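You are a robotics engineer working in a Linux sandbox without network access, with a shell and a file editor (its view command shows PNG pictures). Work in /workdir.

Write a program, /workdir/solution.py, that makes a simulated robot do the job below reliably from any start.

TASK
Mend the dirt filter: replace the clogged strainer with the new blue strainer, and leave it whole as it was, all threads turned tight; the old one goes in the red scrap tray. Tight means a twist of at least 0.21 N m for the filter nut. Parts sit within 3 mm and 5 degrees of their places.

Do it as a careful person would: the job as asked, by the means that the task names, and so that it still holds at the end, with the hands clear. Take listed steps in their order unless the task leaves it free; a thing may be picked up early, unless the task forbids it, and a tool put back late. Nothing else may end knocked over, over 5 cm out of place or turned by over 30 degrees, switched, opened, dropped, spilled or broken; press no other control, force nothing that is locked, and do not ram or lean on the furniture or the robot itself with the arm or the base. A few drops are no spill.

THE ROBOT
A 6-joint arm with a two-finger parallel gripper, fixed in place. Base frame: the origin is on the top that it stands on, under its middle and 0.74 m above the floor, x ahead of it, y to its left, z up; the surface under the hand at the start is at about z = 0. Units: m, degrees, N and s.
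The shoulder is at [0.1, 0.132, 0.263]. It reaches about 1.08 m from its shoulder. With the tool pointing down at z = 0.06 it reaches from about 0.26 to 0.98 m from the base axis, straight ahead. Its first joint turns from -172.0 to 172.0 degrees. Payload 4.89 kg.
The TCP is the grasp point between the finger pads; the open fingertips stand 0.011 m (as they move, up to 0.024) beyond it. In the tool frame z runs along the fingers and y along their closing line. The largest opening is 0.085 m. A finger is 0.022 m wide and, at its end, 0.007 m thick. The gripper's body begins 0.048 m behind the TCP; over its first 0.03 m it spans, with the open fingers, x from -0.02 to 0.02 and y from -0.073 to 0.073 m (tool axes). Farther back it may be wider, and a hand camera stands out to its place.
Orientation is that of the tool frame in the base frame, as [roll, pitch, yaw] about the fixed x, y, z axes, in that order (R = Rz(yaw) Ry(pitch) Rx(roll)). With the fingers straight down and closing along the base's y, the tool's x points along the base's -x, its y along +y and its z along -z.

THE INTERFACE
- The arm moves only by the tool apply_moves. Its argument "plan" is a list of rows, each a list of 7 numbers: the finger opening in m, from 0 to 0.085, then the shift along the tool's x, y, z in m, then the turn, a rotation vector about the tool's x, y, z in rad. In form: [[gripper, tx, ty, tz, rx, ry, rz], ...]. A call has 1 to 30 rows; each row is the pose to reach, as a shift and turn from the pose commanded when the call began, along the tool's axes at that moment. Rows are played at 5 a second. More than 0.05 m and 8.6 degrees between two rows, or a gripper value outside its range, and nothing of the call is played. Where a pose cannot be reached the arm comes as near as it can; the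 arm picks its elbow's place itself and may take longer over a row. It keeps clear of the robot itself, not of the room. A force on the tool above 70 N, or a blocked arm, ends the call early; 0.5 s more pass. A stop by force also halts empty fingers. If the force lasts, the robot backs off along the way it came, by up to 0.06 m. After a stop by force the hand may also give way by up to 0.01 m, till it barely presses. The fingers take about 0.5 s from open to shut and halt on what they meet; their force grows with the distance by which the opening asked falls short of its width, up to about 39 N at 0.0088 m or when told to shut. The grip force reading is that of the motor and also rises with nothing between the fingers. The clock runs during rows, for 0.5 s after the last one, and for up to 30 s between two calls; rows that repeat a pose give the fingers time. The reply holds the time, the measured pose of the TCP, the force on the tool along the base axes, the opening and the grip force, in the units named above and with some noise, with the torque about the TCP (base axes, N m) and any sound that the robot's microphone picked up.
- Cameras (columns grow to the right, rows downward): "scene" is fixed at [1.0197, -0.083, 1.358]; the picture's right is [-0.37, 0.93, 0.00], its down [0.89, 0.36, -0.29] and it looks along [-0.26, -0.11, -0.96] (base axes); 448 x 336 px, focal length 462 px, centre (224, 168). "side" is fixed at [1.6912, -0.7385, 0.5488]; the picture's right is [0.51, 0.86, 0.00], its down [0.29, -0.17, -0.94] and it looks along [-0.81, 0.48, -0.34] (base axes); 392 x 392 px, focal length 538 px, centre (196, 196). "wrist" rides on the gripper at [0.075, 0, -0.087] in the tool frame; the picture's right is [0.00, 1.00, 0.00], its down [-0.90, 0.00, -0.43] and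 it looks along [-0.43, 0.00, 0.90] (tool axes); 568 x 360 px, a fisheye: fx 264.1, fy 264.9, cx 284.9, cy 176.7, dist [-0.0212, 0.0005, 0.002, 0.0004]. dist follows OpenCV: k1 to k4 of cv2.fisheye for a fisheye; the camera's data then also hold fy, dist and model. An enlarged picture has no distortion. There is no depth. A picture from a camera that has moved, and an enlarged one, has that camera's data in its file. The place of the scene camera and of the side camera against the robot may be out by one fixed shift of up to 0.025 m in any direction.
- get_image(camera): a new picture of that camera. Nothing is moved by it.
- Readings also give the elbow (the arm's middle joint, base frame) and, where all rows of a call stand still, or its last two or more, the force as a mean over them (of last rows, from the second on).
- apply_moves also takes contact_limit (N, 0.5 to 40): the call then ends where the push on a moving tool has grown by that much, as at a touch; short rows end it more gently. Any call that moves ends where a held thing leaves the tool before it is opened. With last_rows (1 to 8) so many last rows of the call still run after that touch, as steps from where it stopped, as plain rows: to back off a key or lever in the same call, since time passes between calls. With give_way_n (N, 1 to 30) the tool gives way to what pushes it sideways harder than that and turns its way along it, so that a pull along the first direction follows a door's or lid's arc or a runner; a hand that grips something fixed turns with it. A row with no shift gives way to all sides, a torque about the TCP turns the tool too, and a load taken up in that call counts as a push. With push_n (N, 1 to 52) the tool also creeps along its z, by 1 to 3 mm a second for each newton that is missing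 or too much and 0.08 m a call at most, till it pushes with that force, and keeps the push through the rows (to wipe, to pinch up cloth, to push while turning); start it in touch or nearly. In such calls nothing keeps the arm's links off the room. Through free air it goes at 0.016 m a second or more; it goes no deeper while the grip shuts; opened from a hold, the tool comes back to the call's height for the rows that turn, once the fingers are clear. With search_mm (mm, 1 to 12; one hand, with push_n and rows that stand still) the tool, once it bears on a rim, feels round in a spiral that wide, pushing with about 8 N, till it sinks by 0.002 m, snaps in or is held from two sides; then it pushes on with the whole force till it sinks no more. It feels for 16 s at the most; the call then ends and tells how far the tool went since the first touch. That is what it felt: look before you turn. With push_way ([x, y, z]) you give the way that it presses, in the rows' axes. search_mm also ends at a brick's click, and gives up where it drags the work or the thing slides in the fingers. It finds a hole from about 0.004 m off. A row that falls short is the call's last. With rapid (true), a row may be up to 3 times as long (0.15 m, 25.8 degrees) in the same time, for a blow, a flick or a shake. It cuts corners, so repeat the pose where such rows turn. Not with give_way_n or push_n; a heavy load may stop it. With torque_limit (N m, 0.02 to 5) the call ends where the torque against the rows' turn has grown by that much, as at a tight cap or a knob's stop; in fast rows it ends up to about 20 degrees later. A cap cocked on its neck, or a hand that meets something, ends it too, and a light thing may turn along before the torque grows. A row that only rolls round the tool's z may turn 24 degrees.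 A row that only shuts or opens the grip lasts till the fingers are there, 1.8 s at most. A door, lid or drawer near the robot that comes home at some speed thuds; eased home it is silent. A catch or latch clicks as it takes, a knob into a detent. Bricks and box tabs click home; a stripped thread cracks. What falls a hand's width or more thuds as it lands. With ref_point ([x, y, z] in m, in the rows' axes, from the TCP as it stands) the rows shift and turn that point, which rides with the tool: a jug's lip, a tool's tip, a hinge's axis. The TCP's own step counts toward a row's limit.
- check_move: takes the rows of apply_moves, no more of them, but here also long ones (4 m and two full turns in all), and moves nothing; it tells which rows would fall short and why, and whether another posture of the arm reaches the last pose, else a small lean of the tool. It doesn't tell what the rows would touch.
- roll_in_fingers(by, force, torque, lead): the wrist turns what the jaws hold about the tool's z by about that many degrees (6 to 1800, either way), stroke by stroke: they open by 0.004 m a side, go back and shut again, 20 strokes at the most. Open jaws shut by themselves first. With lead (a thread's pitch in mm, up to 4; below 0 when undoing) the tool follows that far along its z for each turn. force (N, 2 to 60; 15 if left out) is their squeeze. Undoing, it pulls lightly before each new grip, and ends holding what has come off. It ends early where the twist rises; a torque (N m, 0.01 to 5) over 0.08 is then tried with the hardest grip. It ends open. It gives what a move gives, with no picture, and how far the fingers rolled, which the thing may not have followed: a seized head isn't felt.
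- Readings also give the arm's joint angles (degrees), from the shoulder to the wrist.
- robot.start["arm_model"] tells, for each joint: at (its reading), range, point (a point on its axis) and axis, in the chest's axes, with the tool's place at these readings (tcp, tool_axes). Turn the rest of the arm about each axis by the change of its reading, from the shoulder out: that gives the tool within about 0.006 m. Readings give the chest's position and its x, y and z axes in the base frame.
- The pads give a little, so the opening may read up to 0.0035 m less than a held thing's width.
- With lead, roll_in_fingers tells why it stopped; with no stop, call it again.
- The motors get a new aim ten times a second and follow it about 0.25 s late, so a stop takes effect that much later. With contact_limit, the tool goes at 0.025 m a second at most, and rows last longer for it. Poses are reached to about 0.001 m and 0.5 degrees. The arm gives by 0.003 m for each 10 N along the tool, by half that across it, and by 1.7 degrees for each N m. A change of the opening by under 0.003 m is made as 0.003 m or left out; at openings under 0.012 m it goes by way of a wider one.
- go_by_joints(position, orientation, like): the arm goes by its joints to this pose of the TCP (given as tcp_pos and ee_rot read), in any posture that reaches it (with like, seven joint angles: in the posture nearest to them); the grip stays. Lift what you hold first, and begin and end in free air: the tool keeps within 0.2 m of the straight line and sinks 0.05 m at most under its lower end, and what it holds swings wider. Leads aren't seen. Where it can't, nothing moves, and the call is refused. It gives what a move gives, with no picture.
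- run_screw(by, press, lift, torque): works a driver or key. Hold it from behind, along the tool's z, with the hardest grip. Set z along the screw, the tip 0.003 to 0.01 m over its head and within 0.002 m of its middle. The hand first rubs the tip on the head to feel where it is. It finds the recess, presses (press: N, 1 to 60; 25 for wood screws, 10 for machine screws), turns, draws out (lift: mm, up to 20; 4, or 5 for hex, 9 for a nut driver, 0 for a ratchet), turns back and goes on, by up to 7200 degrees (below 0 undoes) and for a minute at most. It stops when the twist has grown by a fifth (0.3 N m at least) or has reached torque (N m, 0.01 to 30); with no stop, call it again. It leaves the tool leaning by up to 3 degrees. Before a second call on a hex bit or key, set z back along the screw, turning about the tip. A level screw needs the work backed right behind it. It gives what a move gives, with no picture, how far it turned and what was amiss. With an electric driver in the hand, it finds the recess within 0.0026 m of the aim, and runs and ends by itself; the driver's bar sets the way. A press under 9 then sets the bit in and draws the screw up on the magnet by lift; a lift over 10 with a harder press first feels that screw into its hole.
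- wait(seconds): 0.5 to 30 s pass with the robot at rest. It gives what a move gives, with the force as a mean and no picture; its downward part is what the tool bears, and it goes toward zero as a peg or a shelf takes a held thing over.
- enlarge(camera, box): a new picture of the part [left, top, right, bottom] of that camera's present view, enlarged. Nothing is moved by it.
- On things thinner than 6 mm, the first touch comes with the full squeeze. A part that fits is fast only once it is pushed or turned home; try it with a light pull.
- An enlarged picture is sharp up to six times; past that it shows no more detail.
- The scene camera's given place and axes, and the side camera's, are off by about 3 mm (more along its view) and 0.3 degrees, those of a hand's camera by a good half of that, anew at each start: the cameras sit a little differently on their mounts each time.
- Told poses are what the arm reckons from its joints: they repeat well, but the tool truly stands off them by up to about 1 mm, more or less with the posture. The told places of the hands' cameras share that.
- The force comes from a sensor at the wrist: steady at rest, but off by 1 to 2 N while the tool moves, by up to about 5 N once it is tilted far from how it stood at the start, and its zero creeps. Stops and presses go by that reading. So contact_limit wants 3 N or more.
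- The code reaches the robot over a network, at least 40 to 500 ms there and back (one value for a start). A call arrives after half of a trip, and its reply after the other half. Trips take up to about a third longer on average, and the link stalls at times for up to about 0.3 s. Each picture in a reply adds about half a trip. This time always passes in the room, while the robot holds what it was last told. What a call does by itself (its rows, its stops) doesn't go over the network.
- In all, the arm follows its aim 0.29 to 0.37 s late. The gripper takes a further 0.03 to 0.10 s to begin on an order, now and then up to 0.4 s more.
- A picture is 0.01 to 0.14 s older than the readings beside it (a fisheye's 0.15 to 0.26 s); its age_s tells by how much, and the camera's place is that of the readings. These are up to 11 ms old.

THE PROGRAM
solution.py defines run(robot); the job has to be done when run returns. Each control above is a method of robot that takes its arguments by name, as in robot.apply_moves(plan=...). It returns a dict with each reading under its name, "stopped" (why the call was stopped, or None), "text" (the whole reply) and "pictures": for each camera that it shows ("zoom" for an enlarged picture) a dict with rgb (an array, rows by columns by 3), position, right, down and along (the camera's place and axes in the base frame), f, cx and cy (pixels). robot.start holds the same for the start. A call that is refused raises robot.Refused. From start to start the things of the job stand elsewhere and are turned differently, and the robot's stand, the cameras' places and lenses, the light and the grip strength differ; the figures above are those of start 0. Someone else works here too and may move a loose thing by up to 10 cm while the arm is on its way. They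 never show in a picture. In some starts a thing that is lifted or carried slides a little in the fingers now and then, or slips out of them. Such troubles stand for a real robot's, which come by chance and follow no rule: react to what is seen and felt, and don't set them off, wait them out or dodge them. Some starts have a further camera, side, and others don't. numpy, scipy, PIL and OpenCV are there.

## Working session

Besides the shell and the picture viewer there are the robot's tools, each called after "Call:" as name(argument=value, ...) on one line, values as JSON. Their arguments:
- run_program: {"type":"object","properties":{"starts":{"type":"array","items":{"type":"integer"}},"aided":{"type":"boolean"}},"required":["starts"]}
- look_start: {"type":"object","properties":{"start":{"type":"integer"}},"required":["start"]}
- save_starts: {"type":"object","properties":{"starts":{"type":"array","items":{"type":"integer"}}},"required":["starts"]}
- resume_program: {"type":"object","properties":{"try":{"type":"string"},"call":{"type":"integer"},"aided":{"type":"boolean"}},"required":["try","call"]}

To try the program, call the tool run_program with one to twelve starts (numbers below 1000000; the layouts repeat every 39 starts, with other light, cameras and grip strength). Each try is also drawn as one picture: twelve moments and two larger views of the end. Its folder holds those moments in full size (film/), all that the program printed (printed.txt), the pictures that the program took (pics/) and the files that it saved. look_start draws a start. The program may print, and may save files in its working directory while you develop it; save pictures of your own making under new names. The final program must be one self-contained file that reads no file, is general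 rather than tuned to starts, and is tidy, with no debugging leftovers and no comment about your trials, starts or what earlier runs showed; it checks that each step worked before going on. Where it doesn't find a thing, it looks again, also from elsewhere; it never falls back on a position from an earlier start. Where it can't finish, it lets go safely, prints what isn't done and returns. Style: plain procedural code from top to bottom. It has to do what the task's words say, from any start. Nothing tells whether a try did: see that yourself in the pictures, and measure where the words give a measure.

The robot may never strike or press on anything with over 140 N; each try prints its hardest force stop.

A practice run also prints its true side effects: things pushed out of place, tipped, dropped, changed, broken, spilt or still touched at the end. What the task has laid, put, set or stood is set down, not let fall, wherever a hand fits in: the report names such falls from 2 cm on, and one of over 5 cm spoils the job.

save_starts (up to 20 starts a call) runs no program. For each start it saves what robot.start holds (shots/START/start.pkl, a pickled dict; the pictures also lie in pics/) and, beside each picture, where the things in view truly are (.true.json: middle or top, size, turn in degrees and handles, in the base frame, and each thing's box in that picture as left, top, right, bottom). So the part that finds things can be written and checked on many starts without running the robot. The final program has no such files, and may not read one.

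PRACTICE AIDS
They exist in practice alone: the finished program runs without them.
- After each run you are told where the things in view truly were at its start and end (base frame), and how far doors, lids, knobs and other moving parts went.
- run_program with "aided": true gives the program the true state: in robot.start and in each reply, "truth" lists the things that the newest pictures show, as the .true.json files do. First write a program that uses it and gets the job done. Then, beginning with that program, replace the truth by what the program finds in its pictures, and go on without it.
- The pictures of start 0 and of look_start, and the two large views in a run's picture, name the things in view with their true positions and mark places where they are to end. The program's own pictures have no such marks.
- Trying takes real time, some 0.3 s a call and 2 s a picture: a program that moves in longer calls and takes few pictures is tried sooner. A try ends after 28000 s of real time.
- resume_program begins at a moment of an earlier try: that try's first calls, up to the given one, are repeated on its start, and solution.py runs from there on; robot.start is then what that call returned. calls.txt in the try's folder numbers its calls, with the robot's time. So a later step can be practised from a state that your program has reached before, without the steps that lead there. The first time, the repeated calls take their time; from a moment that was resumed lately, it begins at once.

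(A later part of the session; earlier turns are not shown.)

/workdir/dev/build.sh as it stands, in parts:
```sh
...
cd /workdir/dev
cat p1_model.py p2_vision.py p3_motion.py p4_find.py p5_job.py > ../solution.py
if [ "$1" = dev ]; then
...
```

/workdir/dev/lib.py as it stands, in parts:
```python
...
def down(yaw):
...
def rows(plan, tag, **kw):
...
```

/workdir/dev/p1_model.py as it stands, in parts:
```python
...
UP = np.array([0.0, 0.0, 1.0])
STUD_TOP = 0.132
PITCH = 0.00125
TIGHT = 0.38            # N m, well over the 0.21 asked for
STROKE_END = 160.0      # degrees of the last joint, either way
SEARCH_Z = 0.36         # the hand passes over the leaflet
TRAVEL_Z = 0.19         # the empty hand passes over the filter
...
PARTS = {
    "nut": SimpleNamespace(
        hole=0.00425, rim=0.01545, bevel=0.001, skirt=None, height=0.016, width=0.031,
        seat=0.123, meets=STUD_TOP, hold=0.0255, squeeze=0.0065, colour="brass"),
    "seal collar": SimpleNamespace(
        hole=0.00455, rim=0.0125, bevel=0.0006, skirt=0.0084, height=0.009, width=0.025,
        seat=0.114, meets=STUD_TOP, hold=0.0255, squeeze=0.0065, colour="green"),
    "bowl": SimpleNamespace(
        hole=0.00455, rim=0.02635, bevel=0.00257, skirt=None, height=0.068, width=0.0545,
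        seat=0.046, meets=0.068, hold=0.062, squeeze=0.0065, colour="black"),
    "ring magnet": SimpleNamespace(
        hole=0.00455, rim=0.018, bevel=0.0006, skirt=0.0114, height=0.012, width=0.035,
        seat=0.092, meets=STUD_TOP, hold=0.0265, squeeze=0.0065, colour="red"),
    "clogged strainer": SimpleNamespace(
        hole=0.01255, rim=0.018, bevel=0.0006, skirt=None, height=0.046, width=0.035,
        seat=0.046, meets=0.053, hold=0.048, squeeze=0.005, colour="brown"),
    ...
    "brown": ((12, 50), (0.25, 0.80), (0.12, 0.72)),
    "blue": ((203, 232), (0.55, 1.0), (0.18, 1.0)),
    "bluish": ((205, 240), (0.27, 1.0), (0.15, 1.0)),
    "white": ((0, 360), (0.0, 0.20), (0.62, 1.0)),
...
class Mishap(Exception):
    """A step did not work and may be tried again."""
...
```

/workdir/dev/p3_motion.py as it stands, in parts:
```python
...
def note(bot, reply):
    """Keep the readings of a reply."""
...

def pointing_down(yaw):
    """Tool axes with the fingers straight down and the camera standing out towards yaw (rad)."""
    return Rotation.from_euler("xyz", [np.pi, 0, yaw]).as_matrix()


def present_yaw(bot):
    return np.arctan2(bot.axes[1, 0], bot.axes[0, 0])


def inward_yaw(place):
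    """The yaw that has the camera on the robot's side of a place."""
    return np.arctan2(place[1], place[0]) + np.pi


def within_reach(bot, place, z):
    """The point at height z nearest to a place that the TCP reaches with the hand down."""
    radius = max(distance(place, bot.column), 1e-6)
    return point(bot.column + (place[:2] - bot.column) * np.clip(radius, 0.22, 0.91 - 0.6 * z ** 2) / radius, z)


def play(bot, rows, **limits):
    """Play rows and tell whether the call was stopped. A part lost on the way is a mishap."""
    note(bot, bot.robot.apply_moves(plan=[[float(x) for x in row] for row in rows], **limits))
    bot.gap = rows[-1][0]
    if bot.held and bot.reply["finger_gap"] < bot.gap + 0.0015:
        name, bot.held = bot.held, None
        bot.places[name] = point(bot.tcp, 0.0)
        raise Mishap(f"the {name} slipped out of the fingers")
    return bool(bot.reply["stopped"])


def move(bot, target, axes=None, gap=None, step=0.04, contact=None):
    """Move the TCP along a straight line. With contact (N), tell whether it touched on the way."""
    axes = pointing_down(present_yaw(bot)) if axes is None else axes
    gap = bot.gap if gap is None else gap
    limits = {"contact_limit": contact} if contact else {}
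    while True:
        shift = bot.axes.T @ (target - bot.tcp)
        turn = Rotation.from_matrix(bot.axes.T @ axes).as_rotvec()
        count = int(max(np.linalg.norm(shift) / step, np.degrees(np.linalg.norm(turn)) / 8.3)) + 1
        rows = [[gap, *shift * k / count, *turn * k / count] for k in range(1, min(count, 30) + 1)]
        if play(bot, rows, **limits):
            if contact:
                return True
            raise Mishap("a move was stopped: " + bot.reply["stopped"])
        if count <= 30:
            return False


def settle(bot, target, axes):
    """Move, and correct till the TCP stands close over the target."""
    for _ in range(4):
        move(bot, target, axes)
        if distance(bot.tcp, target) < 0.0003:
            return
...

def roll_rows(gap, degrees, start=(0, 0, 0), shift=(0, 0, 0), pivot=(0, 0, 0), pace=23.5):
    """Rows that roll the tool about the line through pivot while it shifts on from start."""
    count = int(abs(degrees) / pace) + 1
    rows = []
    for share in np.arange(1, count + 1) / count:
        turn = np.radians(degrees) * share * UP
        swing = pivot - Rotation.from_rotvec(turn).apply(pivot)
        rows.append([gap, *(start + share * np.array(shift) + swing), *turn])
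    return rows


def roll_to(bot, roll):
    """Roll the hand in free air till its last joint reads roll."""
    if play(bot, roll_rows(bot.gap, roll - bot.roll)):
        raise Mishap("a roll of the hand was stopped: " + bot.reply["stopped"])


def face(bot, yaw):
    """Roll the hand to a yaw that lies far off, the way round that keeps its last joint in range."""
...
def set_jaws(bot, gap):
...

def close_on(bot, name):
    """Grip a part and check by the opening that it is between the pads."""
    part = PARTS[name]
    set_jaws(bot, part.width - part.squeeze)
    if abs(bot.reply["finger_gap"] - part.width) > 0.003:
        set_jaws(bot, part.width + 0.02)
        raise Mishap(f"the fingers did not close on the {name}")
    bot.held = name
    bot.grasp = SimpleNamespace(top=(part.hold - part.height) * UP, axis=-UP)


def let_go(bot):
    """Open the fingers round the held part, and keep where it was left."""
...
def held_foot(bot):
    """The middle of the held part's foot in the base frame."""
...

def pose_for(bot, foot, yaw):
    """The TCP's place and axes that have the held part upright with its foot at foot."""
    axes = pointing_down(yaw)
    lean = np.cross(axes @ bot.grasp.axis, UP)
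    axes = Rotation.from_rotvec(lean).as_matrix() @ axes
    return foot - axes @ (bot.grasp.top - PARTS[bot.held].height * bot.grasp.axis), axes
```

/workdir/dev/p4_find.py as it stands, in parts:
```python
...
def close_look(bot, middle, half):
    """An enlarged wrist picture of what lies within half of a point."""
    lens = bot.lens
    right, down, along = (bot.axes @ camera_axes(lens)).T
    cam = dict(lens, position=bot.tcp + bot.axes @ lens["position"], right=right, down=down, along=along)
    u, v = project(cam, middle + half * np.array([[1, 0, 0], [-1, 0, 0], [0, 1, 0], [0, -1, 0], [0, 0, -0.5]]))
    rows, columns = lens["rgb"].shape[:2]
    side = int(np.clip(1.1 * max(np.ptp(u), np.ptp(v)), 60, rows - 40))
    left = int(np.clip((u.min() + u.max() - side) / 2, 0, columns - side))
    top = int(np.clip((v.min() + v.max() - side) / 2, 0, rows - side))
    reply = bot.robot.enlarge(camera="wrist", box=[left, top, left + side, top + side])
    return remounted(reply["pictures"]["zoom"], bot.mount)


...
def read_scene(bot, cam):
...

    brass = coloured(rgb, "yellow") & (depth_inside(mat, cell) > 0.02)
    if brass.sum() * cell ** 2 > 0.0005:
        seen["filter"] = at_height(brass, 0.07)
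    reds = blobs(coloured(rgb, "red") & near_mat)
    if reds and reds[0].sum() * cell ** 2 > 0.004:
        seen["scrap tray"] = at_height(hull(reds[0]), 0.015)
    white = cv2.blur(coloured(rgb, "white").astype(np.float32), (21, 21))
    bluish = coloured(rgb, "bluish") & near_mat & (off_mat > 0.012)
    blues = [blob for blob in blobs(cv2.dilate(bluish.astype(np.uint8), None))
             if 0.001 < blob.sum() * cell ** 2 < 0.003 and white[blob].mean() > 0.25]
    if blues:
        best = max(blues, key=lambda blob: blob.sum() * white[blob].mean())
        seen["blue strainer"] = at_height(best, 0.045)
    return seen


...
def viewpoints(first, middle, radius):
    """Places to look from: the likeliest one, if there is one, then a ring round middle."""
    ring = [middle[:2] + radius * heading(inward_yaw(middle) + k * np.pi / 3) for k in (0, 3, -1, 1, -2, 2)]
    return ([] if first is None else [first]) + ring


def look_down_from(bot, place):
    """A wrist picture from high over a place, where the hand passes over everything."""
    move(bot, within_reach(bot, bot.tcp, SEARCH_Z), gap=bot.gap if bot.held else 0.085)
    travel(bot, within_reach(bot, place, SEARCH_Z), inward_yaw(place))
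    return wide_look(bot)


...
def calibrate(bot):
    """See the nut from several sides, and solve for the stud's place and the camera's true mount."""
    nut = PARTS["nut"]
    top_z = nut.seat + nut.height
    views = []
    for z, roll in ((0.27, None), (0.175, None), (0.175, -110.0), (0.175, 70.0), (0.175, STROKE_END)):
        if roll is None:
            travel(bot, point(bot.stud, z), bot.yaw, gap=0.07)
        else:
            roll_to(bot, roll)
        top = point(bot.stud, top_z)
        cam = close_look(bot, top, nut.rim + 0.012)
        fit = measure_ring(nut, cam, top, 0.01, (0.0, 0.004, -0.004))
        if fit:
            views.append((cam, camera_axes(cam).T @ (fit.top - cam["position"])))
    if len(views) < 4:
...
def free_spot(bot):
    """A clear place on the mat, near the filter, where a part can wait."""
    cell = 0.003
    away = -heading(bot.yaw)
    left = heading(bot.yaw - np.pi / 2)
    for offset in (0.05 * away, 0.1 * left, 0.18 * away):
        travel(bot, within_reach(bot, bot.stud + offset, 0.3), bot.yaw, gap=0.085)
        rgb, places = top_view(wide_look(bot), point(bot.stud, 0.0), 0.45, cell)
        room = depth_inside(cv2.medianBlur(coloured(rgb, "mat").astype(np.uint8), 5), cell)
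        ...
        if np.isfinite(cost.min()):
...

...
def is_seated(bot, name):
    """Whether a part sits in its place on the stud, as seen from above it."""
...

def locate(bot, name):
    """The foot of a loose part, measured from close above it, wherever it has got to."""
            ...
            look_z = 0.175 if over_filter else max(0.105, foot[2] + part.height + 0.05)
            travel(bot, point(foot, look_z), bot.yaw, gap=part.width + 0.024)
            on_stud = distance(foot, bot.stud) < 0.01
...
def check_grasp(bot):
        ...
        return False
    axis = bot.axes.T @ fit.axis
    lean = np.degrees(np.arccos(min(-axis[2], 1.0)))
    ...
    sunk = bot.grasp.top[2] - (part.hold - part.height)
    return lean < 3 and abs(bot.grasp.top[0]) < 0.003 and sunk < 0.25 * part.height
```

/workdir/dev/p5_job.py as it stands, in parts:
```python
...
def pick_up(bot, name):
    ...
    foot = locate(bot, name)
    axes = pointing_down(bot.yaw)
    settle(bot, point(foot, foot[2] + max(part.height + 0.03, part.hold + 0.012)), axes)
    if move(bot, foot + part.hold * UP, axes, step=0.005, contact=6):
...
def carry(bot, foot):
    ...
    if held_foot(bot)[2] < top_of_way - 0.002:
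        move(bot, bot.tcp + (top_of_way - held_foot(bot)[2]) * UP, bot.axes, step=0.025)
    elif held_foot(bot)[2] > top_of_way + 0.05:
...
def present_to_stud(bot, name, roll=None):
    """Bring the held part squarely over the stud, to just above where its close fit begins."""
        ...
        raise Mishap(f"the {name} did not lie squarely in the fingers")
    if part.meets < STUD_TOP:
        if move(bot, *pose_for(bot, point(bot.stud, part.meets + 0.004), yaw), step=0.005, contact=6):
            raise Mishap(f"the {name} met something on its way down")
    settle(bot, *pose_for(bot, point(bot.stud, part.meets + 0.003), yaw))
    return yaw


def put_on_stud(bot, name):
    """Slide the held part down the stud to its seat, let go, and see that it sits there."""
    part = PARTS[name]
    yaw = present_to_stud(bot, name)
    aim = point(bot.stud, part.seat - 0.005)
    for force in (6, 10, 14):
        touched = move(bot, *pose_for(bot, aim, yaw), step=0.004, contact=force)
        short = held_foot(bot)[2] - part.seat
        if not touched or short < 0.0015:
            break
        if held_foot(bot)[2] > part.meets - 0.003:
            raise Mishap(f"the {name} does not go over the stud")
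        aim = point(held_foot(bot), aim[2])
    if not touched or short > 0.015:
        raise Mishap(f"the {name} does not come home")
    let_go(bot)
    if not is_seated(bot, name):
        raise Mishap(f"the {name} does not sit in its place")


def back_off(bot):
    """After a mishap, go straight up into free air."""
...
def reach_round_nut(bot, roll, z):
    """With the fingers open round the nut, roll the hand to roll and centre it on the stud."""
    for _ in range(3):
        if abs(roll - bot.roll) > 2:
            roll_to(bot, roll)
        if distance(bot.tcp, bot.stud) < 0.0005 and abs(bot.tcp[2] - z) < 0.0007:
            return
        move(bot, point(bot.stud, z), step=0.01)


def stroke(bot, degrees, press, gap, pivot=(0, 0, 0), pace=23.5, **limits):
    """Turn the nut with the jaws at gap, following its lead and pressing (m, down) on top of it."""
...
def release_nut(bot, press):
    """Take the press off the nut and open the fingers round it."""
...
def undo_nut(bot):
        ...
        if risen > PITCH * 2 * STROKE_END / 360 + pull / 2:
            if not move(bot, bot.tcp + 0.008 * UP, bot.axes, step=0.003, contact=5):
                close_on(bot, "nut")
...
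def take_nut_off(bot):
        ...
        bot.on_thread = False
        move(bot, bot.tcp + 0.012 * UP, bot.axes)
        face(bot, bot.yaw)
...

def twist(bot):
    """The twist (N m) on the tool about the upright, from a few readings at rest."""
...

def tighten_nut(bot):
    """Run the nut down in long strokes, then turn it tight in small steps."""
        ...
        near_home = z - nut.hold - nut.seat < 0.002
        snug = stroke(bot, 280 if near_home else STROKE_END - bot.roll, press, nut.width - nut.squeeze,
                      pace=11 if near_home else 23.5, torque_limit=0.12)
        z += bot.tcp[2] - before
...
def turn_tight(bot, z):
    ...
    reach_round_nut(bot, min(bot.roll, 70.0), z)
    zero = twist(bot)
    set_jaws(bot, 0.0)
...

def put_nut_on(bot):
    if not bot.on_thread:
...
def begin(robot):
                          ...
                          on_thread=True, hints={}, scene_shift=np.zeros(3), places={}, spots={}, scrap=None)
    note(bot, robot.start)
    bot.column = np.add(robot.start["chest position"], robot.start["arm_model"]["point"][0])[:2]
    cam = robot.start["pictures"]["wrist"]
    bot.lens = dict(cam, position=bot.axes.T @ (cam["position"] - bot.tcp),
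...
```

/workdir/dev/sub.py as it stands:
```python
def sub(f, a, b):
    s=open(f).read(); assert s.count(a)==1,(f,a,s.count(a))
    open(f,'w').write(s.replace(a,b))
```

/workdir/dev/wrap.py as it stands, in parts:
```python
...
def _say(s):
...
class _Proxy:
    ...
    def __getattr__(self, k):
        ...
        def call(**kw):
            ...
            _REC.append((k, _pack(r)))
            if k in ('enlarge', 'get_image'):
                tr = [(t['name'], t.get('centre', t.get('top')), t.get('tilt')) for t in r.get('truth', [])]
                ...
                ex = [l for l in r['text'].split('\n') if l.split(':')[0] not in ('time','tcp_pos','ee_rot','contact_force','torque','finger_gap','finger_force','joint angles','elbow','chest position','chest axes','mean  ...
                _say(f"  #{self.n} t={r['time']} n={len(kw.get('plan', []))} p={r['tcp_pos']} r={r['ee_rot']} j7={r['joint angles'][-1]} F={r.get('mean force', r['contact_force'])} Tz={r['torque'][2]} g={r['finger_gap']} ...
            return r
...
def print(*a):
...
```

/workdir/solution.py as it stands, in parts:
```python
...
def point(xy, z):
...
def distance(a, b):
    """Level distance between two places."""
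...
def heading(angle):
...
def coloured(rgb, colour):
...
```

```bash
cd /workdir/dev && python3 - <<'EOF'
from sub import sub
import re
def between(f, a, b, new):
    s=open(f).read(); i=s.index(a); j=s.index(b,i); open(f,'w').write(s[:i]+new+s[j:])
# model
sub('p1_model.py','hole=0.00425, rim=0.01545','hole=0.00423, rim=0.01536')
sub('p1_model.py','hole=0.00455, rim=0.0125,','hole=0.00454, rim=0.01246,')
sub('p1_model.py','hole=0.00455, rim=0.02635','hole=0.00454, rim=0.0261')
sub('p1_model.py','hole=0.00455, rim=0.018, bevel=0.0006, skirt=0.0114','hole=0.00454, rim=0.01795, bevel=0.0006, skirt=0.0114')
s=open('p1_model.py').read().replace('hole=0.01255, rim=0.018','hole=0.01245, rim=0.01786').replace('''    "blue": ((203, 232), (0.55, 1.0), (0.18, 1.0)),\n''','').replace('"bluish"','"blue"').replace('TIGHT = 0.38 ','TIGHT = 0.36 '); open('p1_model.py','w').write(s)
sub('p4_find.py','coloured(rgb, "bluish")','coloured(rgb, "blue")')
# motion
between('p3_motion.py','def pointing_down','def inward_yaw','''def pointing_down(yaw, lean=0.0):
    """Tool axes with the fingers down, the camera towards yaw and the wrist leaning away from it (rad)."""
    return Rotation.from_euler("xyz", [np.pi, -lean, yaw]).as_matrix()


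def yaw_of(axes):
    return np.arctan2(axes[0, 1], -axes[1, 1])


''')
between('p3_motion.py','def within_reach','def roll_rows','''def within_reach(bot, place, z):
    """The point at height z nearest to a place that the TCP reaches with the hand down."""
    radius = max(distance(place, bot.column), 1e-6)
    allowed = np.clip(radius, 0.3 if z > 0.25 else 0.1, 0.91 - 0.6 * z ** 2)
    return point(bot.column + (place[:2] - bot.column) * allowed / radius, z)


def play(bot, rows, **limits):
    """Play rows and tell whether the call was stopped. A part lost on the way is a mishap."""
    aim = bot.aim + bot.aim_axes @ rows[-1][1:4]
    aim_axes = bot.aim_axes @ Rotation.from_rotvec(rows[-1][4:]).as_matrix()
    note(bot, bot.robot.apply_moves(plan=[[float(x) for x in row] for row in rows], **limits))
    bot.gap = rows[-1][0]
    # Rows count from the commanded pose, so that is kept, and drawn towards the measured one.
    miss, skew = bot.tcp - aim, Rotation.from_matrix(bot.axes @ aim_axes.T).as_rotvec()
    share = 1.0 if bot.reply["stopped"] or np.linalg.norm(miss) > 0.003 or np.linalg.norm(skew) > 0.03 else 0.25
    bot.aim, bot.aim_axes = aim + share * miss, Rotation.from_rotvec(share * skew).as_matrix() @ aim_axes
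    if bot.held and bot.reply["finger_gap"] < bot.gap + 0.0015:
        name, bot.held = bot.held, None
        bot.places[name] = point(bot.tcp, 0.0)
        raise Mishap(f"the {name} slipped out of the fingers")
    return bool(bot.reply["stopped"])


def way_to(bot, target, axes):
    """The shift and turn, along the tool's axes, from the commanded pose to another."""
    return np.append(bot.aim_axes.T @ (target - bot.aim), Rotation.from_matrix(bot.aim_axes.T @ axes).as_rotvec())


def can_reach(bot, target, axes):
    reply = bot.robot.check_move(plan=[[bot.gap, *map(float, way_to(bot, target, axes))]])
    return "would fall short" not in reply["text"]


def move(bot, target, axes=None, gap=None, step=0.04, contact=None):
    """Move the TCP along a straight line. With contact (N), tell whether it touched on the way."""
    axes = bot.aim_axes if axes is None else axes
    gap = bot.gap if gap is None else gap
    limits = {"contact_limit": contact} if contact else {}
    while True:
        way = way_to(bot, target, axes)
        count = int(max(np.linalg.norm(way[:3]) / step, np.degrees(np.linalg.norm(way[3:])) / 8.3)) + 1
        if play(bot, [[gap, *way * k / count] for k in range(1, min(count, 30) + 1)], **limits):
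            if contact:
                return True
            raise Mishap("a move was stopped: " + bot.reply["stopped"])
        if count <= 30:
            return False


def rise(bot, z):
    if bot.tcp[2] < z - 0.002:
        move(bot, point(bot.aim, z), step=0.03)


def travel(bot, target, axes, gap=None):
    """Go over the filter and the parts to a pose in free air."""
    overhang = bot.tcp[2] - held_foot(bot)[2] + 0.012 if bot.held else 0.0
    far = distance(bot.tcp, target) > 0.01
    if far:
        rise(bot, max(TRAVEL_Z, STUD_TOP + overhang))
    face(bot, yaw_of(axes) - inward_yaw(target) + inward_yaw(bot.tcp))
    if far and target[2] < bot.tcp[2] - 0.005:
        move(bot, within_reach(bot, target, bot.tcp[2]), axes, gap)
    move(bot, target, axes, gap)


''')
between('p3_motion.py','def pose_for','\n\n\0' if 0 else '    return foot - axes','''def pose_for(bot, foot, yaw):
    """The TCP's place and axes that have the held part upright with its foot at foot."""
    axes = pointing_down(yaw)
    axes = Rotation.align_vectors([UP], [axes @ bot.grasp.axis])[0].as_matrix() @ axes
''')
sub('p3_motion.py','''    bot.grasp = SimpleNamespace(top=(part.hold - part.height) * UP, axis=-UP)
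''','''    axis = bot.aim_axes.T @ UP
    bot.grasp = SimpleNamespace(top=(part.height - part.hold) * axis, axis=axis)
''')
sub('p3_motion.py','''    if play(bot, roll_rows(bot.gap, roll - bot.roll)):
''','''    move(bot, bot.aim, pointing_down(yaw_of(bot.axes))) if bot.axes[2, 2] > -0.99 else None
    if play(bot, roll_rows(bot.gap, roll - bot.roll)):
'''.replace('''    move(bot, bot.aim, pointing_down(yaw_of(bot.axes))) if bot.axes[2, 2] > -0.99 else None
''','''    if bot.axes[2, 2] > -0.99:
        move(bot, bot.aim, pointing_down(yaw_of(bot.axes)))
'''))
for f in ('p3_motion.py','p4_find.py','p5_job.py'):
    s=open(f).read().replace('present_yaw(bot)','yaw_of(bot.aim_axes)'); open(f,'w').write(s)
# find
sub('p4_find.py','''    lens = bot.lens
''','''    note(bot, bot.robot.wait(seconds=0.5))  # the picture is older than the readings beside it
    lens = bot.lens
''')
sub('p4_find.py','''    move(bot, within_reach(bot, bot.tcp, SEARCH_Z), gap=bot.gap if bot.held else 0.085)
    travel(bot, within_reach(bot, place, SEARCH_Z), inward_yaw(place))
''','''    if bot.tcp[2] < SEARCH_Z - 0.01:
        move(bot, within_reach(bot, bot.tcp, SEARCH_Z))
    travel(bot, within_reach(bot, place, SEARCH_Z), pointing_down(inward_yaw(place)), None if bot.held else 0.085)
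''')
sub('p4_find.py','for k in (0, 3, -1, 1, -2, 2)]','for k in range(6)]')
sub('p4_find.py','travel(bot, point(bot.stud, z), bot.yaw, gap=0.07)','travel(bot, point(bot.stud, z), pointing_down(bot.yaw), gap=0.07)')
sub('p4_find.py','0.3), bot.yaw, gap=0.085)','0.3), pointing_down(bot.yaw), gap=0.085)')
sub('p4_find.py','''    travel(bot, point(bot.stud, 0.175), yaw_of(bot.aim_axes), gap=max(bot.gap, part.width + 0.02))
''','''    travel(bot, point(bot.stud, 0.175), pointing_down(yaw_of(bot.aim_axes)), gap=part.width + 0.02)
''')
sub('p4_find.py','''def locate(''','''def grip_axes(bot, name, foot):
    """Tool axes for gripping an upright part: straight down, or leaning where the arm meets itself."""
    for lean in np.radians([0, 12, 24, 36]):
        axes = pointing_down(inward_yaw(foot) if lean else bot.yaw, lean)
        if distance(foot, bot.column) > 0.4 or can_reach(bot, foot + (PARTS[name].hold - 0.01) * UP, axes):
            break
    return axes


def locate(''')
sub('p4_find.py','travel(bot, point(foot, look_z), bot.yaw, gap=part.width + 0.024)','travel(bot, point(foot, look_z), grip_axes(bot, name, foot), gap=part.width + 0.024)')
between('p4_find.py','    axis = bot.axes.T @ fit.axis','\0' if 0 else '    return lean < 3','''    top, axis = bot.axes.T @ (fit.top - bot.tcp), bot.axes.T @ fit.axis
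    lean = np.degrees(np.linalg.norm(axis - bot.grasp.axis))
    bot.grasp = SimpleNamespace(top=top, axis=axis if lean > 1.5 else bot.grasp.axis)
    sunk = -top @ axis - (part.hold - part.height)
    aside = np.linalg.norm(np.cross(top, axis))
''')
sub('p4_find.py','abs(bot.grasp.top[0]) < 0.003','aside < 0.003')
# job
between('p5_job.py','    axes = pointing_down(bot.yaw)\n    settle','    close_on(bot, name)','''    move(bot, foot + max(part.height + 0.03, part.hold + 0.012) * UP)
    if move(bot, foot + part.hold * UP, step=0.005, contact=6):
        raise Mishap(f"the fingers met something on their way down to the {name}")
''')
sub('p5_job.py','move(bot, bot.tcp + (top_of_way - held_foot(bot)[2]) * UP, bot.axes, step=0.025)','move(bot, bot.aim + (top_of_way - held_foot(bot)[2]) * UP, step=0.025)')
between('p5_job.py','    if part.meets < STUD_TOP:','def back_off','''    if move(bot, *pose_for(bot, point(bot.stud, part.meets + 0.004), yaw), step=0.005, contact=6):
        raise Mishap(f"the {name} met something on its way down")
    return yaw


def put_on_stud(bot, name):
    """Slide the held part down the stud to its seat, let go, and see that it sits there."""
    part = PARTS[name]
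    yaw = present_to_stud(bot, name)
    for _ in range(5):
        move(bot, *pose_for(bot, point(bot.stud, part.seat - 0.006), yaw), step=0.004, contact=6)
        if held_foot(bot)[2] < part.seat + 0.002:
            break
        # It has caught on an edge: circle a little under a light press.
        circle = [point(0.0007 * heading(k * np.pi / 4), -0.0015) for k in range(9)] + [-0.0015 * UP]
        play(bot, [[bot.gap, *bot.aim_axes.T @ shift, 0, 0, 0] for shift in circle])
    else:
        raise Mishap(f"the {name} does not come home")
    let_go(bot)
    if not is_seated(bot, name):
        raise Mishap(f"the {name} does not sit in its place")


''')
between('p5_job.py','    for _ in range(3):\n        if abs(roll - bot.roll) > 2','def stroke','''    if abs(roll - bot.roll) > 2:
        roll_to(bot, roll)
    if distance(bot.aim, bot.stud) > 0.0004 or abs(bot.aim[2] - z) > 0.0007 or bot.aim_axes[2, 2] > -0.99997:
        move(bot, point(bot.stud, z), pointing_down(yaw_of(bot.aim_axes)), step=0.01)


''')
sub('p5_job.py','move(bot, bot.tcp + 0.008 * UP, bot.axes, step=0.003, contact=5)','move(bot, bot.aim + 0.008 * UP, step=0.003, contact=5)')
sub('p5_job.py','move(bot, bot.tcp + 0.012 * UP, bot.axes)','move(bot, bot.aim + 0.012 * UP)')
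between('p5_job.py','def twist','def tighten_nut','')
sub('p5_job.py','''snug = stroke(bot, 280 if near_home else STROKE_END - bot.roll, press, nut.width - nut.squeeze,
                      pace=11 if near_home else 23.5, torque_limit=0.12)''','''snug = stroke(bot, 240 if near_home else STROKE_END - bot.roll, press, nut.width - nut.squeeze,
                      pace=9 if near_home else 23.5, torque_limit=0.12)''')
between('p5_job.py','    zero = twist(bot)','def put_nut_on','''    zero = bot.reply["torque"][2]
    set_jaws(bot, 0.0)
    greatest = 0.0
    while greatest < TIGHT and bot.roll < STROKE_END:
        degrees = 3.0
        play(bot, roll_rows(0.0, degrees, shift=(0, 0, PITCH * degrees / 360)))
        felt = bot.reply["torque"][2] - zero
        if felt < greatest - 0.15:  # the pads ride over the knurl where the grip is too weak for more
            break
        greatest = max(greatest, felt)
    release_nut(bot, 0.0)
    return greatest > TIGHT - 0.07


''')
sub('p5_job.py','''    note(bot, robot.start)
''','''    note(bot, robot.start)
    bot.aim, bot.aim_axes = bot.tcp, bot.axes
''')
sub('wrap.py',"            if k in ('enlarge', 'get_image'):","            if k == 'check_move':\n                _say(f\"  #{self.n} check {r['text']}\")\n            elif k in ('enlarge', 'get_image'):")
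sub('wrap.py',"                _say(f\"  #{self.n} t=","                if k != 'wait': _say(f\"  #{self.n} t=")
EOF
./build.sh dev; grep -n "settle\|present_yaw" ../solution.py; python3 - <<'EOF'
g={}; exec(open('/workdir/solution.py').read(),g)
import numpy as np
np.set_printoptions(precision=3,suppress=True)
A=g['pointing_down'](np.radians(170),np.radians(20)); print(A, np.degrees(g['yaw_of'](A)))
EOF
sed -n '/^def pose_for/,$p' p3_motion.py; sed -n '/^def check_grasp/,$p' p4_find.py
```

```text
1025 ../solution.py
[[-0.925  0.174 -0.337]
 [ 0.163  0.985  0.059]
 [ 0.342  0.    -0.94 ]] 170.0
def pose_for(bot, foot, yaw):
    """The TCP's place and axes that have the held part upright with its foot at foot."""
    axes = pointing_down(yaw)
    axes = Rotation.align_vectors([UP], [axes @ bot.grasp.axis])[0].as_matrix() @ axes
    return foot - axes @ (bot.grasp.top - PARTS[bot.held].height * bot.grasp.axis), axes


def check_grasp(bot):
    """Measure how the held part lies in the hand, and tell whether that is squarely enough."""
    part = PARTS[bot.held]
    top = bot.tcp + bot.axes @ bot.grasp.top
    fit = measure_ring(part, close_look(bot, top, part.rim + 0.012), top, 0.008,
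                       (0.0, -0.004, -0.008, -0.012, 0.004), may_lean=True)
    if fit is None:
        return False
    top, axis = bot.axes.T @ (fit.top - bot.tcp), bot.axes.T @ fit.axis
    lean = np.degrees(np.linalg.norm(axis - bot.grasp.axis))
    bot.grasp = SimpleNamespace(top=top, axis=axis if lean > 1.5 else bot.grasp.axis)
    sunk = -top @ axis - (part.hold - part.height)
    aside = np.linalg.norm(np.cross(top, axis))
    return lean < 3 and aside < 0.003 and sunk < 0.25 * part.height
```

Call:
run_program(starts=[1,3,4,5,6,7,8,9,10,11,12,13], aided=true)

```text
start 1: the program ran to its end; ended at 511 s after 275 calls; force stops 0; side effects: none; picture: runs/012_start1/film.png
truly, at the start (base frame, m): filter head middle [0.607, -0.089, 0.066], turned 133.0 degrees; blue strainer middle [0.368, 0.099, 0.027], turned 144.0 degrees; filter bowl middle [0.607, -0.089, 0.08], turned 133.0 degrees; seal collar middle [0.607, -0.089, 0.118], turned 133.0 degrees; filter nut middle [0.607, -0.089, 0.131], turned 133.0 degrees; scrap top [0.892, -0.277, 0.004], turned 141.0 degrees; dirt filter leaflet middle [0.34, -0.204, 0.133], turned 155.0 degrees; spares tray middle [0.368, 0.099, 0.007], turned 144.0 degrees
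truly, at the end (base frame, m): filter head middle [0.607, -0.089, 0.066], turned 133.0 degrees; blue strainer middle [0.607, -0.088, 0.069], turned 145.0 degrees; filter bowl middle [0.608, -0.089, 0.08], turned 131.0 degrees; seal collar middle [0.607, -0.089, 0.118], turned 133.0 degrees; filter nut middle [0.607, -0.089, 0.131], turned -166.0 degrees; clogged strainer middle [0.89, -0.276, 0.027], turned 132.0 degrees; scrap top [0.892, -0.277, 0.004], turned 141.0 degrees; dirt filter leaflet middle [0.34, -0.204, 0.133], turned 155.0 degrees; spares tray middle [0.368, 0.099, 0.007], turned 144.0 degrees; red scrap tray middle [0.892, -0.277, 0.015], turned 141.0 degrees
Done: the blue strainer is in, the nut is tight and the clogged strainer is in the scrap tray.

start 3: the program ran to its end; ended at 478 s after 272 calls; force stops 0; side effects: none; picture: runs/012_start3/film.png
truly, at the start (base frame, m): filter head middle [0.45, -0.19, 0.066], turned 127.0 degrees; blue strainer middle [0.3, -0.016, 0.027], turned 119.0 degrees; filter bowl middle [0.45, -0.19, 0.08], turned 127.0 degrees; seal collar middle [0.45, -0.19, 0.118], turned 127.0 degrees; filter nut middle [0.45, -0.19, 0.131], turned 127.0 degrees; scrap top [0.711, -0.463, 0.004], turned 129.0 degrees
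truly, at the end (base frame, m): filter head middle [0.45, -0.19, 0.066], turned 127.0 degrees; blue strainer middle [0.45, -0.19, 0.069], turned 120.0 degrees; filter bowl middle [0.45, -0.19, 0.08], turned 127.0 degrees; seal collar middle [0.451, -0.189, 0.118], turned 130.0 degrees; filter nut middle [0.45, -0.19, 0.131], turned 175.0 degrees; clogged strainer middle [0.71, -0.461, 0.027], turned 127.0 degrees; scrap top [0.712, -0.463, 0.004], turned 129.0 degrees; dirt filter leaflet middle [0.291, -0.394, 0.133], turned 127.0 degrees; spares tray middle [0.3, -0.016, 0.007], turned 120.0 degrees
Done: the blue strainer is in, the nut is tight and the clogged strainer is in the scrap tray.

start 4: the program ran to its end; ended at 280 s after 246 calls; force stops 0; side effects: none; picture: runs/012_start4/film.png
truly, at the start (base frame, m): filter head middle [0.253, -0.534, 0.066], turned 157.0 degrees; blue strainer middle [0.01, -0.355, 0.027], turned 124.0 degrees; filter bowl middle [0.253, -0.534, 0.08], turned 157.0 degrees; seal collar middle [0.253, -0.534, 0.118], turned 157.0 degrees; filter nut middle [0.253, -0.534, 0.131], turned 157.0 degrees; scrap top [0.522, -0.755, 0.004], turned 137.0 degrees; dirt filter leaflet middle [0.092, -0.764, 0.133], turned 130.0 degrees
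truly, at the end (base frame, m): filter head middle [0.253, -0.534, 0.066], turned 157.0 degrees; blue strainer middle [0.01, -0.355, 0.027], turned 124.0 degrees; ring magnet middle [0.484, -0.473, 0.006], turned 157.0 degrees; filter bowl middle [0.409, -0.626, 0.034], turned 158.0 degrees; seal collar middle [0.421, -0.539, 0.005], turned 157.0 degrees; filter nut middle [0.393, -0.452, 0.008], turned 94.0 degrees; clogged strainer middle [0.521, -0.754, 0.027], turned 158.0 degrees; scrap top [0.522, -0.755, 0.004], turned 137.0 degrees; spares tray middle [0.01, -0.355, 0.007], turned 124.0 degrees; dirt filter leaflet middle [0.092, -0.764, 0.133], turned 130.0 degrees
the fingers did not close on the blue strainer; trying again
the fingers did not close on the blue strainer; trying again
the fingers did not close on the blue strainer; trying again
the fingers did not close on the blue strainer; trying again
the fingers did not close on the blue strainer; trying again
the fingers did not close on the blue strainer; trying again
the fingers did not close on the blue strainer; trying again
the fingers did not close on the blue strainer; trying again
Not done: putting on the blue strainer, and all that comes after it (a step kept failing).

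start 5: the program ran to its end; ended at 421 s after 282 calls; force stops 0; side effects: none; picture: runs/012_start5/film.png
truly, at the start (base frame, m): filter head middle [0.509, 0.0, 0.066], turned 167.0 degrees; blue strainer middle [0.27, 0.114, 0.027], turned 143.0 degrees; filter bowl middle [0.509, 0.0, 0.08], turned 167.0 degrees; seal collar middle [0.509, 0.0, 0.118], turned 167.0 degrees; filter nut middle [0.509, 0.0, 0.131], turned 167.0 degrees; scrap top [0.801, -0.255, 0.004], turned 140.0 degrees; spares tray middle [0.27, 0.114, 0.007], turned 143.0 degrees
truly, at the end (base frame, m): filter head middle [0.509, 0.0, 0.066], turned 167.0 degrees; blue strainer middle [0.509, 0.001, 0.069], turned 142.0 degrees; filter bowl middle [0.509, 0.001, 0.08], turned 167.0 degrees; seal collar middle [0.508, 0.0, 0.118], turned 163.0 degrees; filter nut middle [0.509, 0.0, 0.131], turned -160.0 degrees; clogged strainer middle [0.799, -0.254, 0.027], turned 166.0 degrees; scrap top [0.802, -0.255, 0.004], turned 140.0 degrees; dirt filter leaflet middle [0.328, -0.254, 0.133], turned 127.0 degrees; spares tray middle [0.27, 0.115, 0.007], turned 143.0 degrees
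Done: the blue strainer is in, the nut is tight and the clogged strainer is in the scrap tray.

start 6: the program ran to its end; ended at 483 s after 268 calls; force stops 0; side effects: none; picture: runs/012_start6/film.png
truly, at the start (base frame, m): filter head middle [0.606, 0.001, 0.066], turned 138.0 degrees; blue strainer middle [0.377, 0.043, 0.027], turned 134.0 degrees; filter bowl middle [0.606, 0.001, 0.08], turned 138.0 degrees; seal collar middle [0.606, 0.001, 0.118], turned 138.0 degrees; filter nut middle [0.606, 0.001, 0.131], turned 138.0 degrees; scrap top [0.884, -0.307, 0.004], turned 139.0 degrees; spares tray middle [0.377, 0.043, 0.007], turned 134.0 degrees; dirt filter leaflet middle [0.343, -0.24, 0.133], turned 145.0 degrees
truly, at the end (base frame, m): filter head middle [0.606, 0.001, 0.066], turned 138.0 degrees; blue strainer middle [0.606, 0.001, 0.069], turned 135.0 degrees; filter bowl middle [0.606, 0.0, 0.08], turned 137.0 degrees; seal collar middle [0.606, 0.001, 0.118], turned 147.0 degrees; filter nut middle [0.606, 0.001, 0.131], turned -156.0 degrees; clogged strainer middle [0.882, -0.307, 0.027], turned 137.0 degrees; scrap top [0.884, -0.308, 0.004], turned 139.0 degrees; spares tray middle [0.377, 0.043, 0.007], turned 134.0 degrees; dirt filter leaflet middle [0.343, -0.24, 0.133], turned 145.0 degrees
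Done: the blue strainer is in, the nut is tight and the clogged strainer is in the scrap tray.

start 7: the program ran to its end; ended at 439 s after 286 calls; force stops 0; side effects: none; picture: runs/012_start7/film.png
truly, at the start (base frame, m): filter head middle [0.002, 0.544, 0.066], turned -116.0 degrees; blue strainer middle [-0.064, 0.334, 0.027], turned -115.0 degrees; filter bowl middle [0.002, 0.544, 0.08], turned -116.0 degrees; seal collar middle [0.002, 0.544, 0.118], turned -116.0 degrees; filter nut middle [0.002, 0.544, 0.131], turned -116.0 degrees; scrap top [0.275, 0.864, 0.004], turned -128.0 degrees; dirt filter leaflet middle [0.226, 0.379, 0.133], turned -128.0 degrees
truly, at the end (base frame, m): filter head middle [0.002, 0.544, 0.066], turned -116.0 degrees; blue strainer middle [0.002, 0.544, 0.069], turned -116.0 degrees; filter bowl middle [0.002, 0.544, 0.08], turned -115.0 degrees; seal collar middle [0.002, 0.544, 0.118], turned -102.0 degrees; filter nut middle [0.002, 0.544, 0.131], turned 90.0 degrees; clogged strainer middle [0.273, 0.861, 0.027], turned -110.0 degrees; scrap top [0.275, 0.864, 0.004], turned -128.0 degrees; dirt filter leaflet middle [0.226, 0.379, 0.133], turned -128.0 degrees; spares tray middle [-0.064, 0.334, 0.007], turned -115.0 degrees
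the clogged strainer slipped out of the fingers; trying again
Done: the blue strainer is in, the nut is tight and the clogged strainer is in the scrap tray.

start 8: the program ran to its end; ended at 505 s after 273 calls; force stops 0; side effects: none; picture: runs/012_start8/film.png
truly, at the start (base frame, m): filter head middle [0.573, -0.022, 0.066], turned 152.0 degrees; blue strainer middle [0.37, 0.05, 0.027], turned 117.0 degrees; filter bowl middle [0.573, -0.022, 0.08], turned 152.0 degrees; seal collar middle [0.573, -0.022, 0.118], turned 152.0 degrees; filter nut middle [0.573, -0.022, 0.131], turned 152.0 degrees; scrap top [0.869, -0.301, 0.004], turned 140.0 degrees; spares tray middle [0.37, 0.05, 0.007], turned 117.0 degrees
truly, at the end (base frame, m): filter head middle [0.573, -0.022, 0.066], turned 153.0 degrees; blue strainer middle [0.573, -0.022, 0.069], turned 116.0 degrees; filter bowl middle [0.573, -0.022, 0.08], turned 153.0 degrees; seal collar middle [0.572, -0.022, 0.118], turned 153.0 degrees; filter nut middle [0.573, -0.022, 0.131], turned -163.0 degrees; clogged strainer middle [0.866, -0.3, 0.027], turned 154.0 degrees; scrap top [0.869, -0.301, 0.004], turned 140.0 degrees; spares tray middle [0.37, 0.05, 0.007], turned 117.0 degrees; dirt filter leaflet middle [0.373, -0.293, 0.133], turned 140.0 degrees
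Done: the blue strainer is in, the nut is tight and the clogged strainer is in the scrap tray.

start 9: the program ran to its end; ended at 507 s after 280 calls; force stops 0; side effects: none; picture: runs/012_start9/film.png
truly, at the start (base frame, m): filter head middle [0.494, -0.087, 0.066], turned 170.0 degrees; blue strainer middle [0.278, 0.095, 0.027], turned 164.0 degrees; filter bowl middle [0.494, -0.087, 0.08], turned 170.0 degrees; seal collar middle [0.494, -0.087, 0.118], turned 170.0 degrees; filter nut middle [0.494, -0.087, 0.131], turned 170.0 degrees; scrap top [0.754, -0.307, 0.004], turned 136.0 degrees; dirt filter leaflet middle [0.298, -0.303, 0.133], turned 137.0 degrees
truly, at the end (base frame, m): filter head middle [0.494, -0.087, 0.066], turned 170.0 degrees; blue strainer middle [0.495, -0.087, 0.069], turned 164.0 degrees; filter bowl middle [0.494, -0.087, 0.08], turned 171.0 degrees; seal collar middle [0.493, -0.087, 0.118], turned 168.0 degrees; filter nut middle [0.494, -0.087, 0.131], turned -129.0 degrees; clogged strainer middle [0.751, -0.306, 0.027], turned 170.0 degrees; scrap top [0.754, -0.307, 0.004], turned 136.0 degrees; dirt filter leaflet middle [0.298, -0.303, 0.133], turned 137.0 degrees; spares tray middle [0.278, 0.095, 0.007], turned 164.0 degrees; red scrap tray middle [0.754, -0.307, 0.015], turned 136.0 degrees
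Done: the blue strainer is in, the nut is tight and the clogged strainer is in the scrap tray.

start 10: the program ran to its end; ended at 198 s after 160 calls; force stops 0; side effects: none; picture: runs/012_start10/film.png
truly, at the start (base frame, m): filter head middle [0.617, -0.056, 0.066], turned 159.0 degrees; blue strainer middle [0.394, 0.077, 0.027], turned 134.0 degrees; filter bowl middle [0.617, -0.056, 0.08], turned 159.0 degrees; seal collar middle [0.617, -0.056, 0.118], turned 159.0 degrees; filter nut middle [0.617, -0.056, 0.131], turned 159.0 degrees; scrap top [0.897, -0.268, 0.004], turned 141.0 degrees; dirt filter leaflet middle [0.327, -0.205, 0.133], turned 132.0 degrees; spares tray middle [0.394, 0.077, 0.007], turned 134.0 degrees
truly, at the end (base frame, m): filter head middle [0.617, -0.056, 0.066], turned 159.0 degrees; blue strainer middle [0.394, 0.077, 0.027], turned 134.0 degrees; filter bowl middle [0.617, -0.056, 0.08], turned 159.0 degrees; seal collar middle [0.67, 0.003, 0.012], turned -162.0 degrees; filter nut middle [0.636, 0.101, 0.008], turned 63.0 degrees; scrap top [0.897, -0.268, 0.004], turned 141.0 degrees; spares tray middle [0.394, 0.077, 0.007], turned 134.0 degrees
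the seal collar slipped out of the fingers; trying again
Not done: taking off the seal collar, and all that comes after it (the seal collar was not found).

start 11: the program ran to its end; ended at 447 s after 279 calls; force stops 0; side effects: none; picture: runs/012_start11/film.png
truly, at the start (base frame, m): filter head middle [0.612, -0.099, 0.066], turned 158.0 degrees; blue strainer middle [0.357, 0.012, 0.027], turned 123.0 degrees; filter bowl middle [0.612, -0.099, 0.08], turned 158.0 degrees; seal collar middle [0.612, -0.099, 0.118], turned 158.0 degrees; filter nut middle [0.612, -0.099, 0.131], turned 158.0 degrees; scrap top [0.866, -0.394, 0.004], turned 136.0 degrees; dirt filter leaflet middle [0.365, -0.295, 0.133], turned 131.0 degrees
truly, at the end (base frame, m): filter head middle [0.612, -0.099, 0.066], turned 158.0 degrees; blue strainer middle [0.612, -0.099, 0.069], turned 125.0 degrees; filter bowl middle [0.611, -0.099, 0.08], turned 157.0 degrees; seal collar middle [0.611, -0.1, 0.118], turned 150.0 degrees; filter nut middle [0.612, -0.099, 0.131], turned -169.0 degrees; clogged strainer middle [0.864, -0.392, 0.027], turned 156.0 degrees; scrap top [0.866, -0.394, 0.004], turned 136.0 degrees; dirt filter leaflet middle [0.365, -0.295, 0.133], turned 131.0 degrees; spares tray middle [0.357, 0.012, 0.007], turned 123.0 degrees
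Done: the blue strainer is in, the nut is tight and the clogged strainer is in the scrap tray.

start 12: the program ran to its end; ended at 477 s after 315 calls; force stops 0; side effects: none; picture: runs/012_start12/film.png
truly, at the start (base frame, m): filter head middle [0.267, -0.464, 0.066], turned 127.0 degrees; blue strainer middle [0.067, -0.327, 0.027], turned 123.0 degrees; filter bowl middle [0.267, -0.464, 0.08], turned 127.0 degrees; seal collar middle [0.267, -0.464, 0.118], turned 127.0 degrees; filter nut middle [0.267, -0.464, 0.131], turned 127.0 degrees; scrap top [0.525, -0.74, 0.004], turned 132.0 degrees; spares tray middle [0.067, -0.327, 0.007], turned 123.0 degrees; dirt filter leaflet middle [-0.028, -0.543, 0.133], turned 143.0 degrees
truly, at the end (base frame, m): filter head middle [0.267, -0.464, 0.066], turned 127.0 degrees; blue strainer middle [0.268, -0.465, 0.069], turned 131.0 degrees; filter bowl middle [0.267, -0.465, 0.08], turned 128.0 degrees; seal collar middle [0.267, -0.464, 0.118], turned 129.0 degrees; filter nut middle [0.267, -0.464, 0.131], turned -179.0 degrees; clogged strainer middle [0.526, -0.741, 0.027], turned 128.0 degrees; scrap top [0.525, -0.74, 0.004], turned 132.0 degrees; dirt filter leaflet middle [-0.028, -0.543, 0.133], turned 143.0 degrees; spares tray middle [0.067, -0.327, 0.007], turned 123.0 degrees
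the blue strainer did not lie squarely in the fingers; trying again
the fingers did not close on the ring magnet; trying again
Done: the blue strainer is in, the nut is tight and the clogged strainer is in the scrap tray.

start 13: the program ran to its end; ended at 467 s after 282 calls; force stops 0; side effects: none; picture: runs/012_start13/film.png
truly, at the start (base frame, m): filter head middle [0.566, -0.166, 0.066], turned 141.0 degrees; blue strainer middle [0.379, 0.017, 0.027], turned 156.0 degrees; filter bowl middle [0.566, -0.166, 0.08], turned 141.0 degrees; seal collar middle [0.566, -0.166, 0.118], turned 141.0 degrees; filter nut middle [0.566, -0.166, 0.131], turned 141.0 degrees; scrap top [0.819, -0.404, 0.004], turned 132.0 degrees; dirt filter leaflet middle [0.392, -0.351, 0.133], turned 139.0 degrees
truly, at the end (base frame, m): filter head middle [0.567, -0.166, 0.066], turned 141.0 degrees; blue strainer middle [0.567, -0.166, 0.069], turned 155.0 degrees; filter bowl middle [0.567, -0.166, 0.08], turned 141.0 degrees; seal collar middle [0.567, -0.166, 0.118], turned 135.0 degrees; filter nut middle [0.567, -0.166, 0.131], turned 128.0 degrees; clogged strainer middle [0.816, -0.402, 0.027], turned 142.0 degrees; scrap top [0.819, -0.404, 0.004], turned 132.0 degrees; dirt filter leaflet middle [0.392, -0.351, 0.133], turned 139.0 degrees; spares tray middle [0.379, 0.017, 0.007], turned 156.0 degrees
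Done: the blue strainer is in, the nut is tight and the clogged strainer is in the scrap tray.
```

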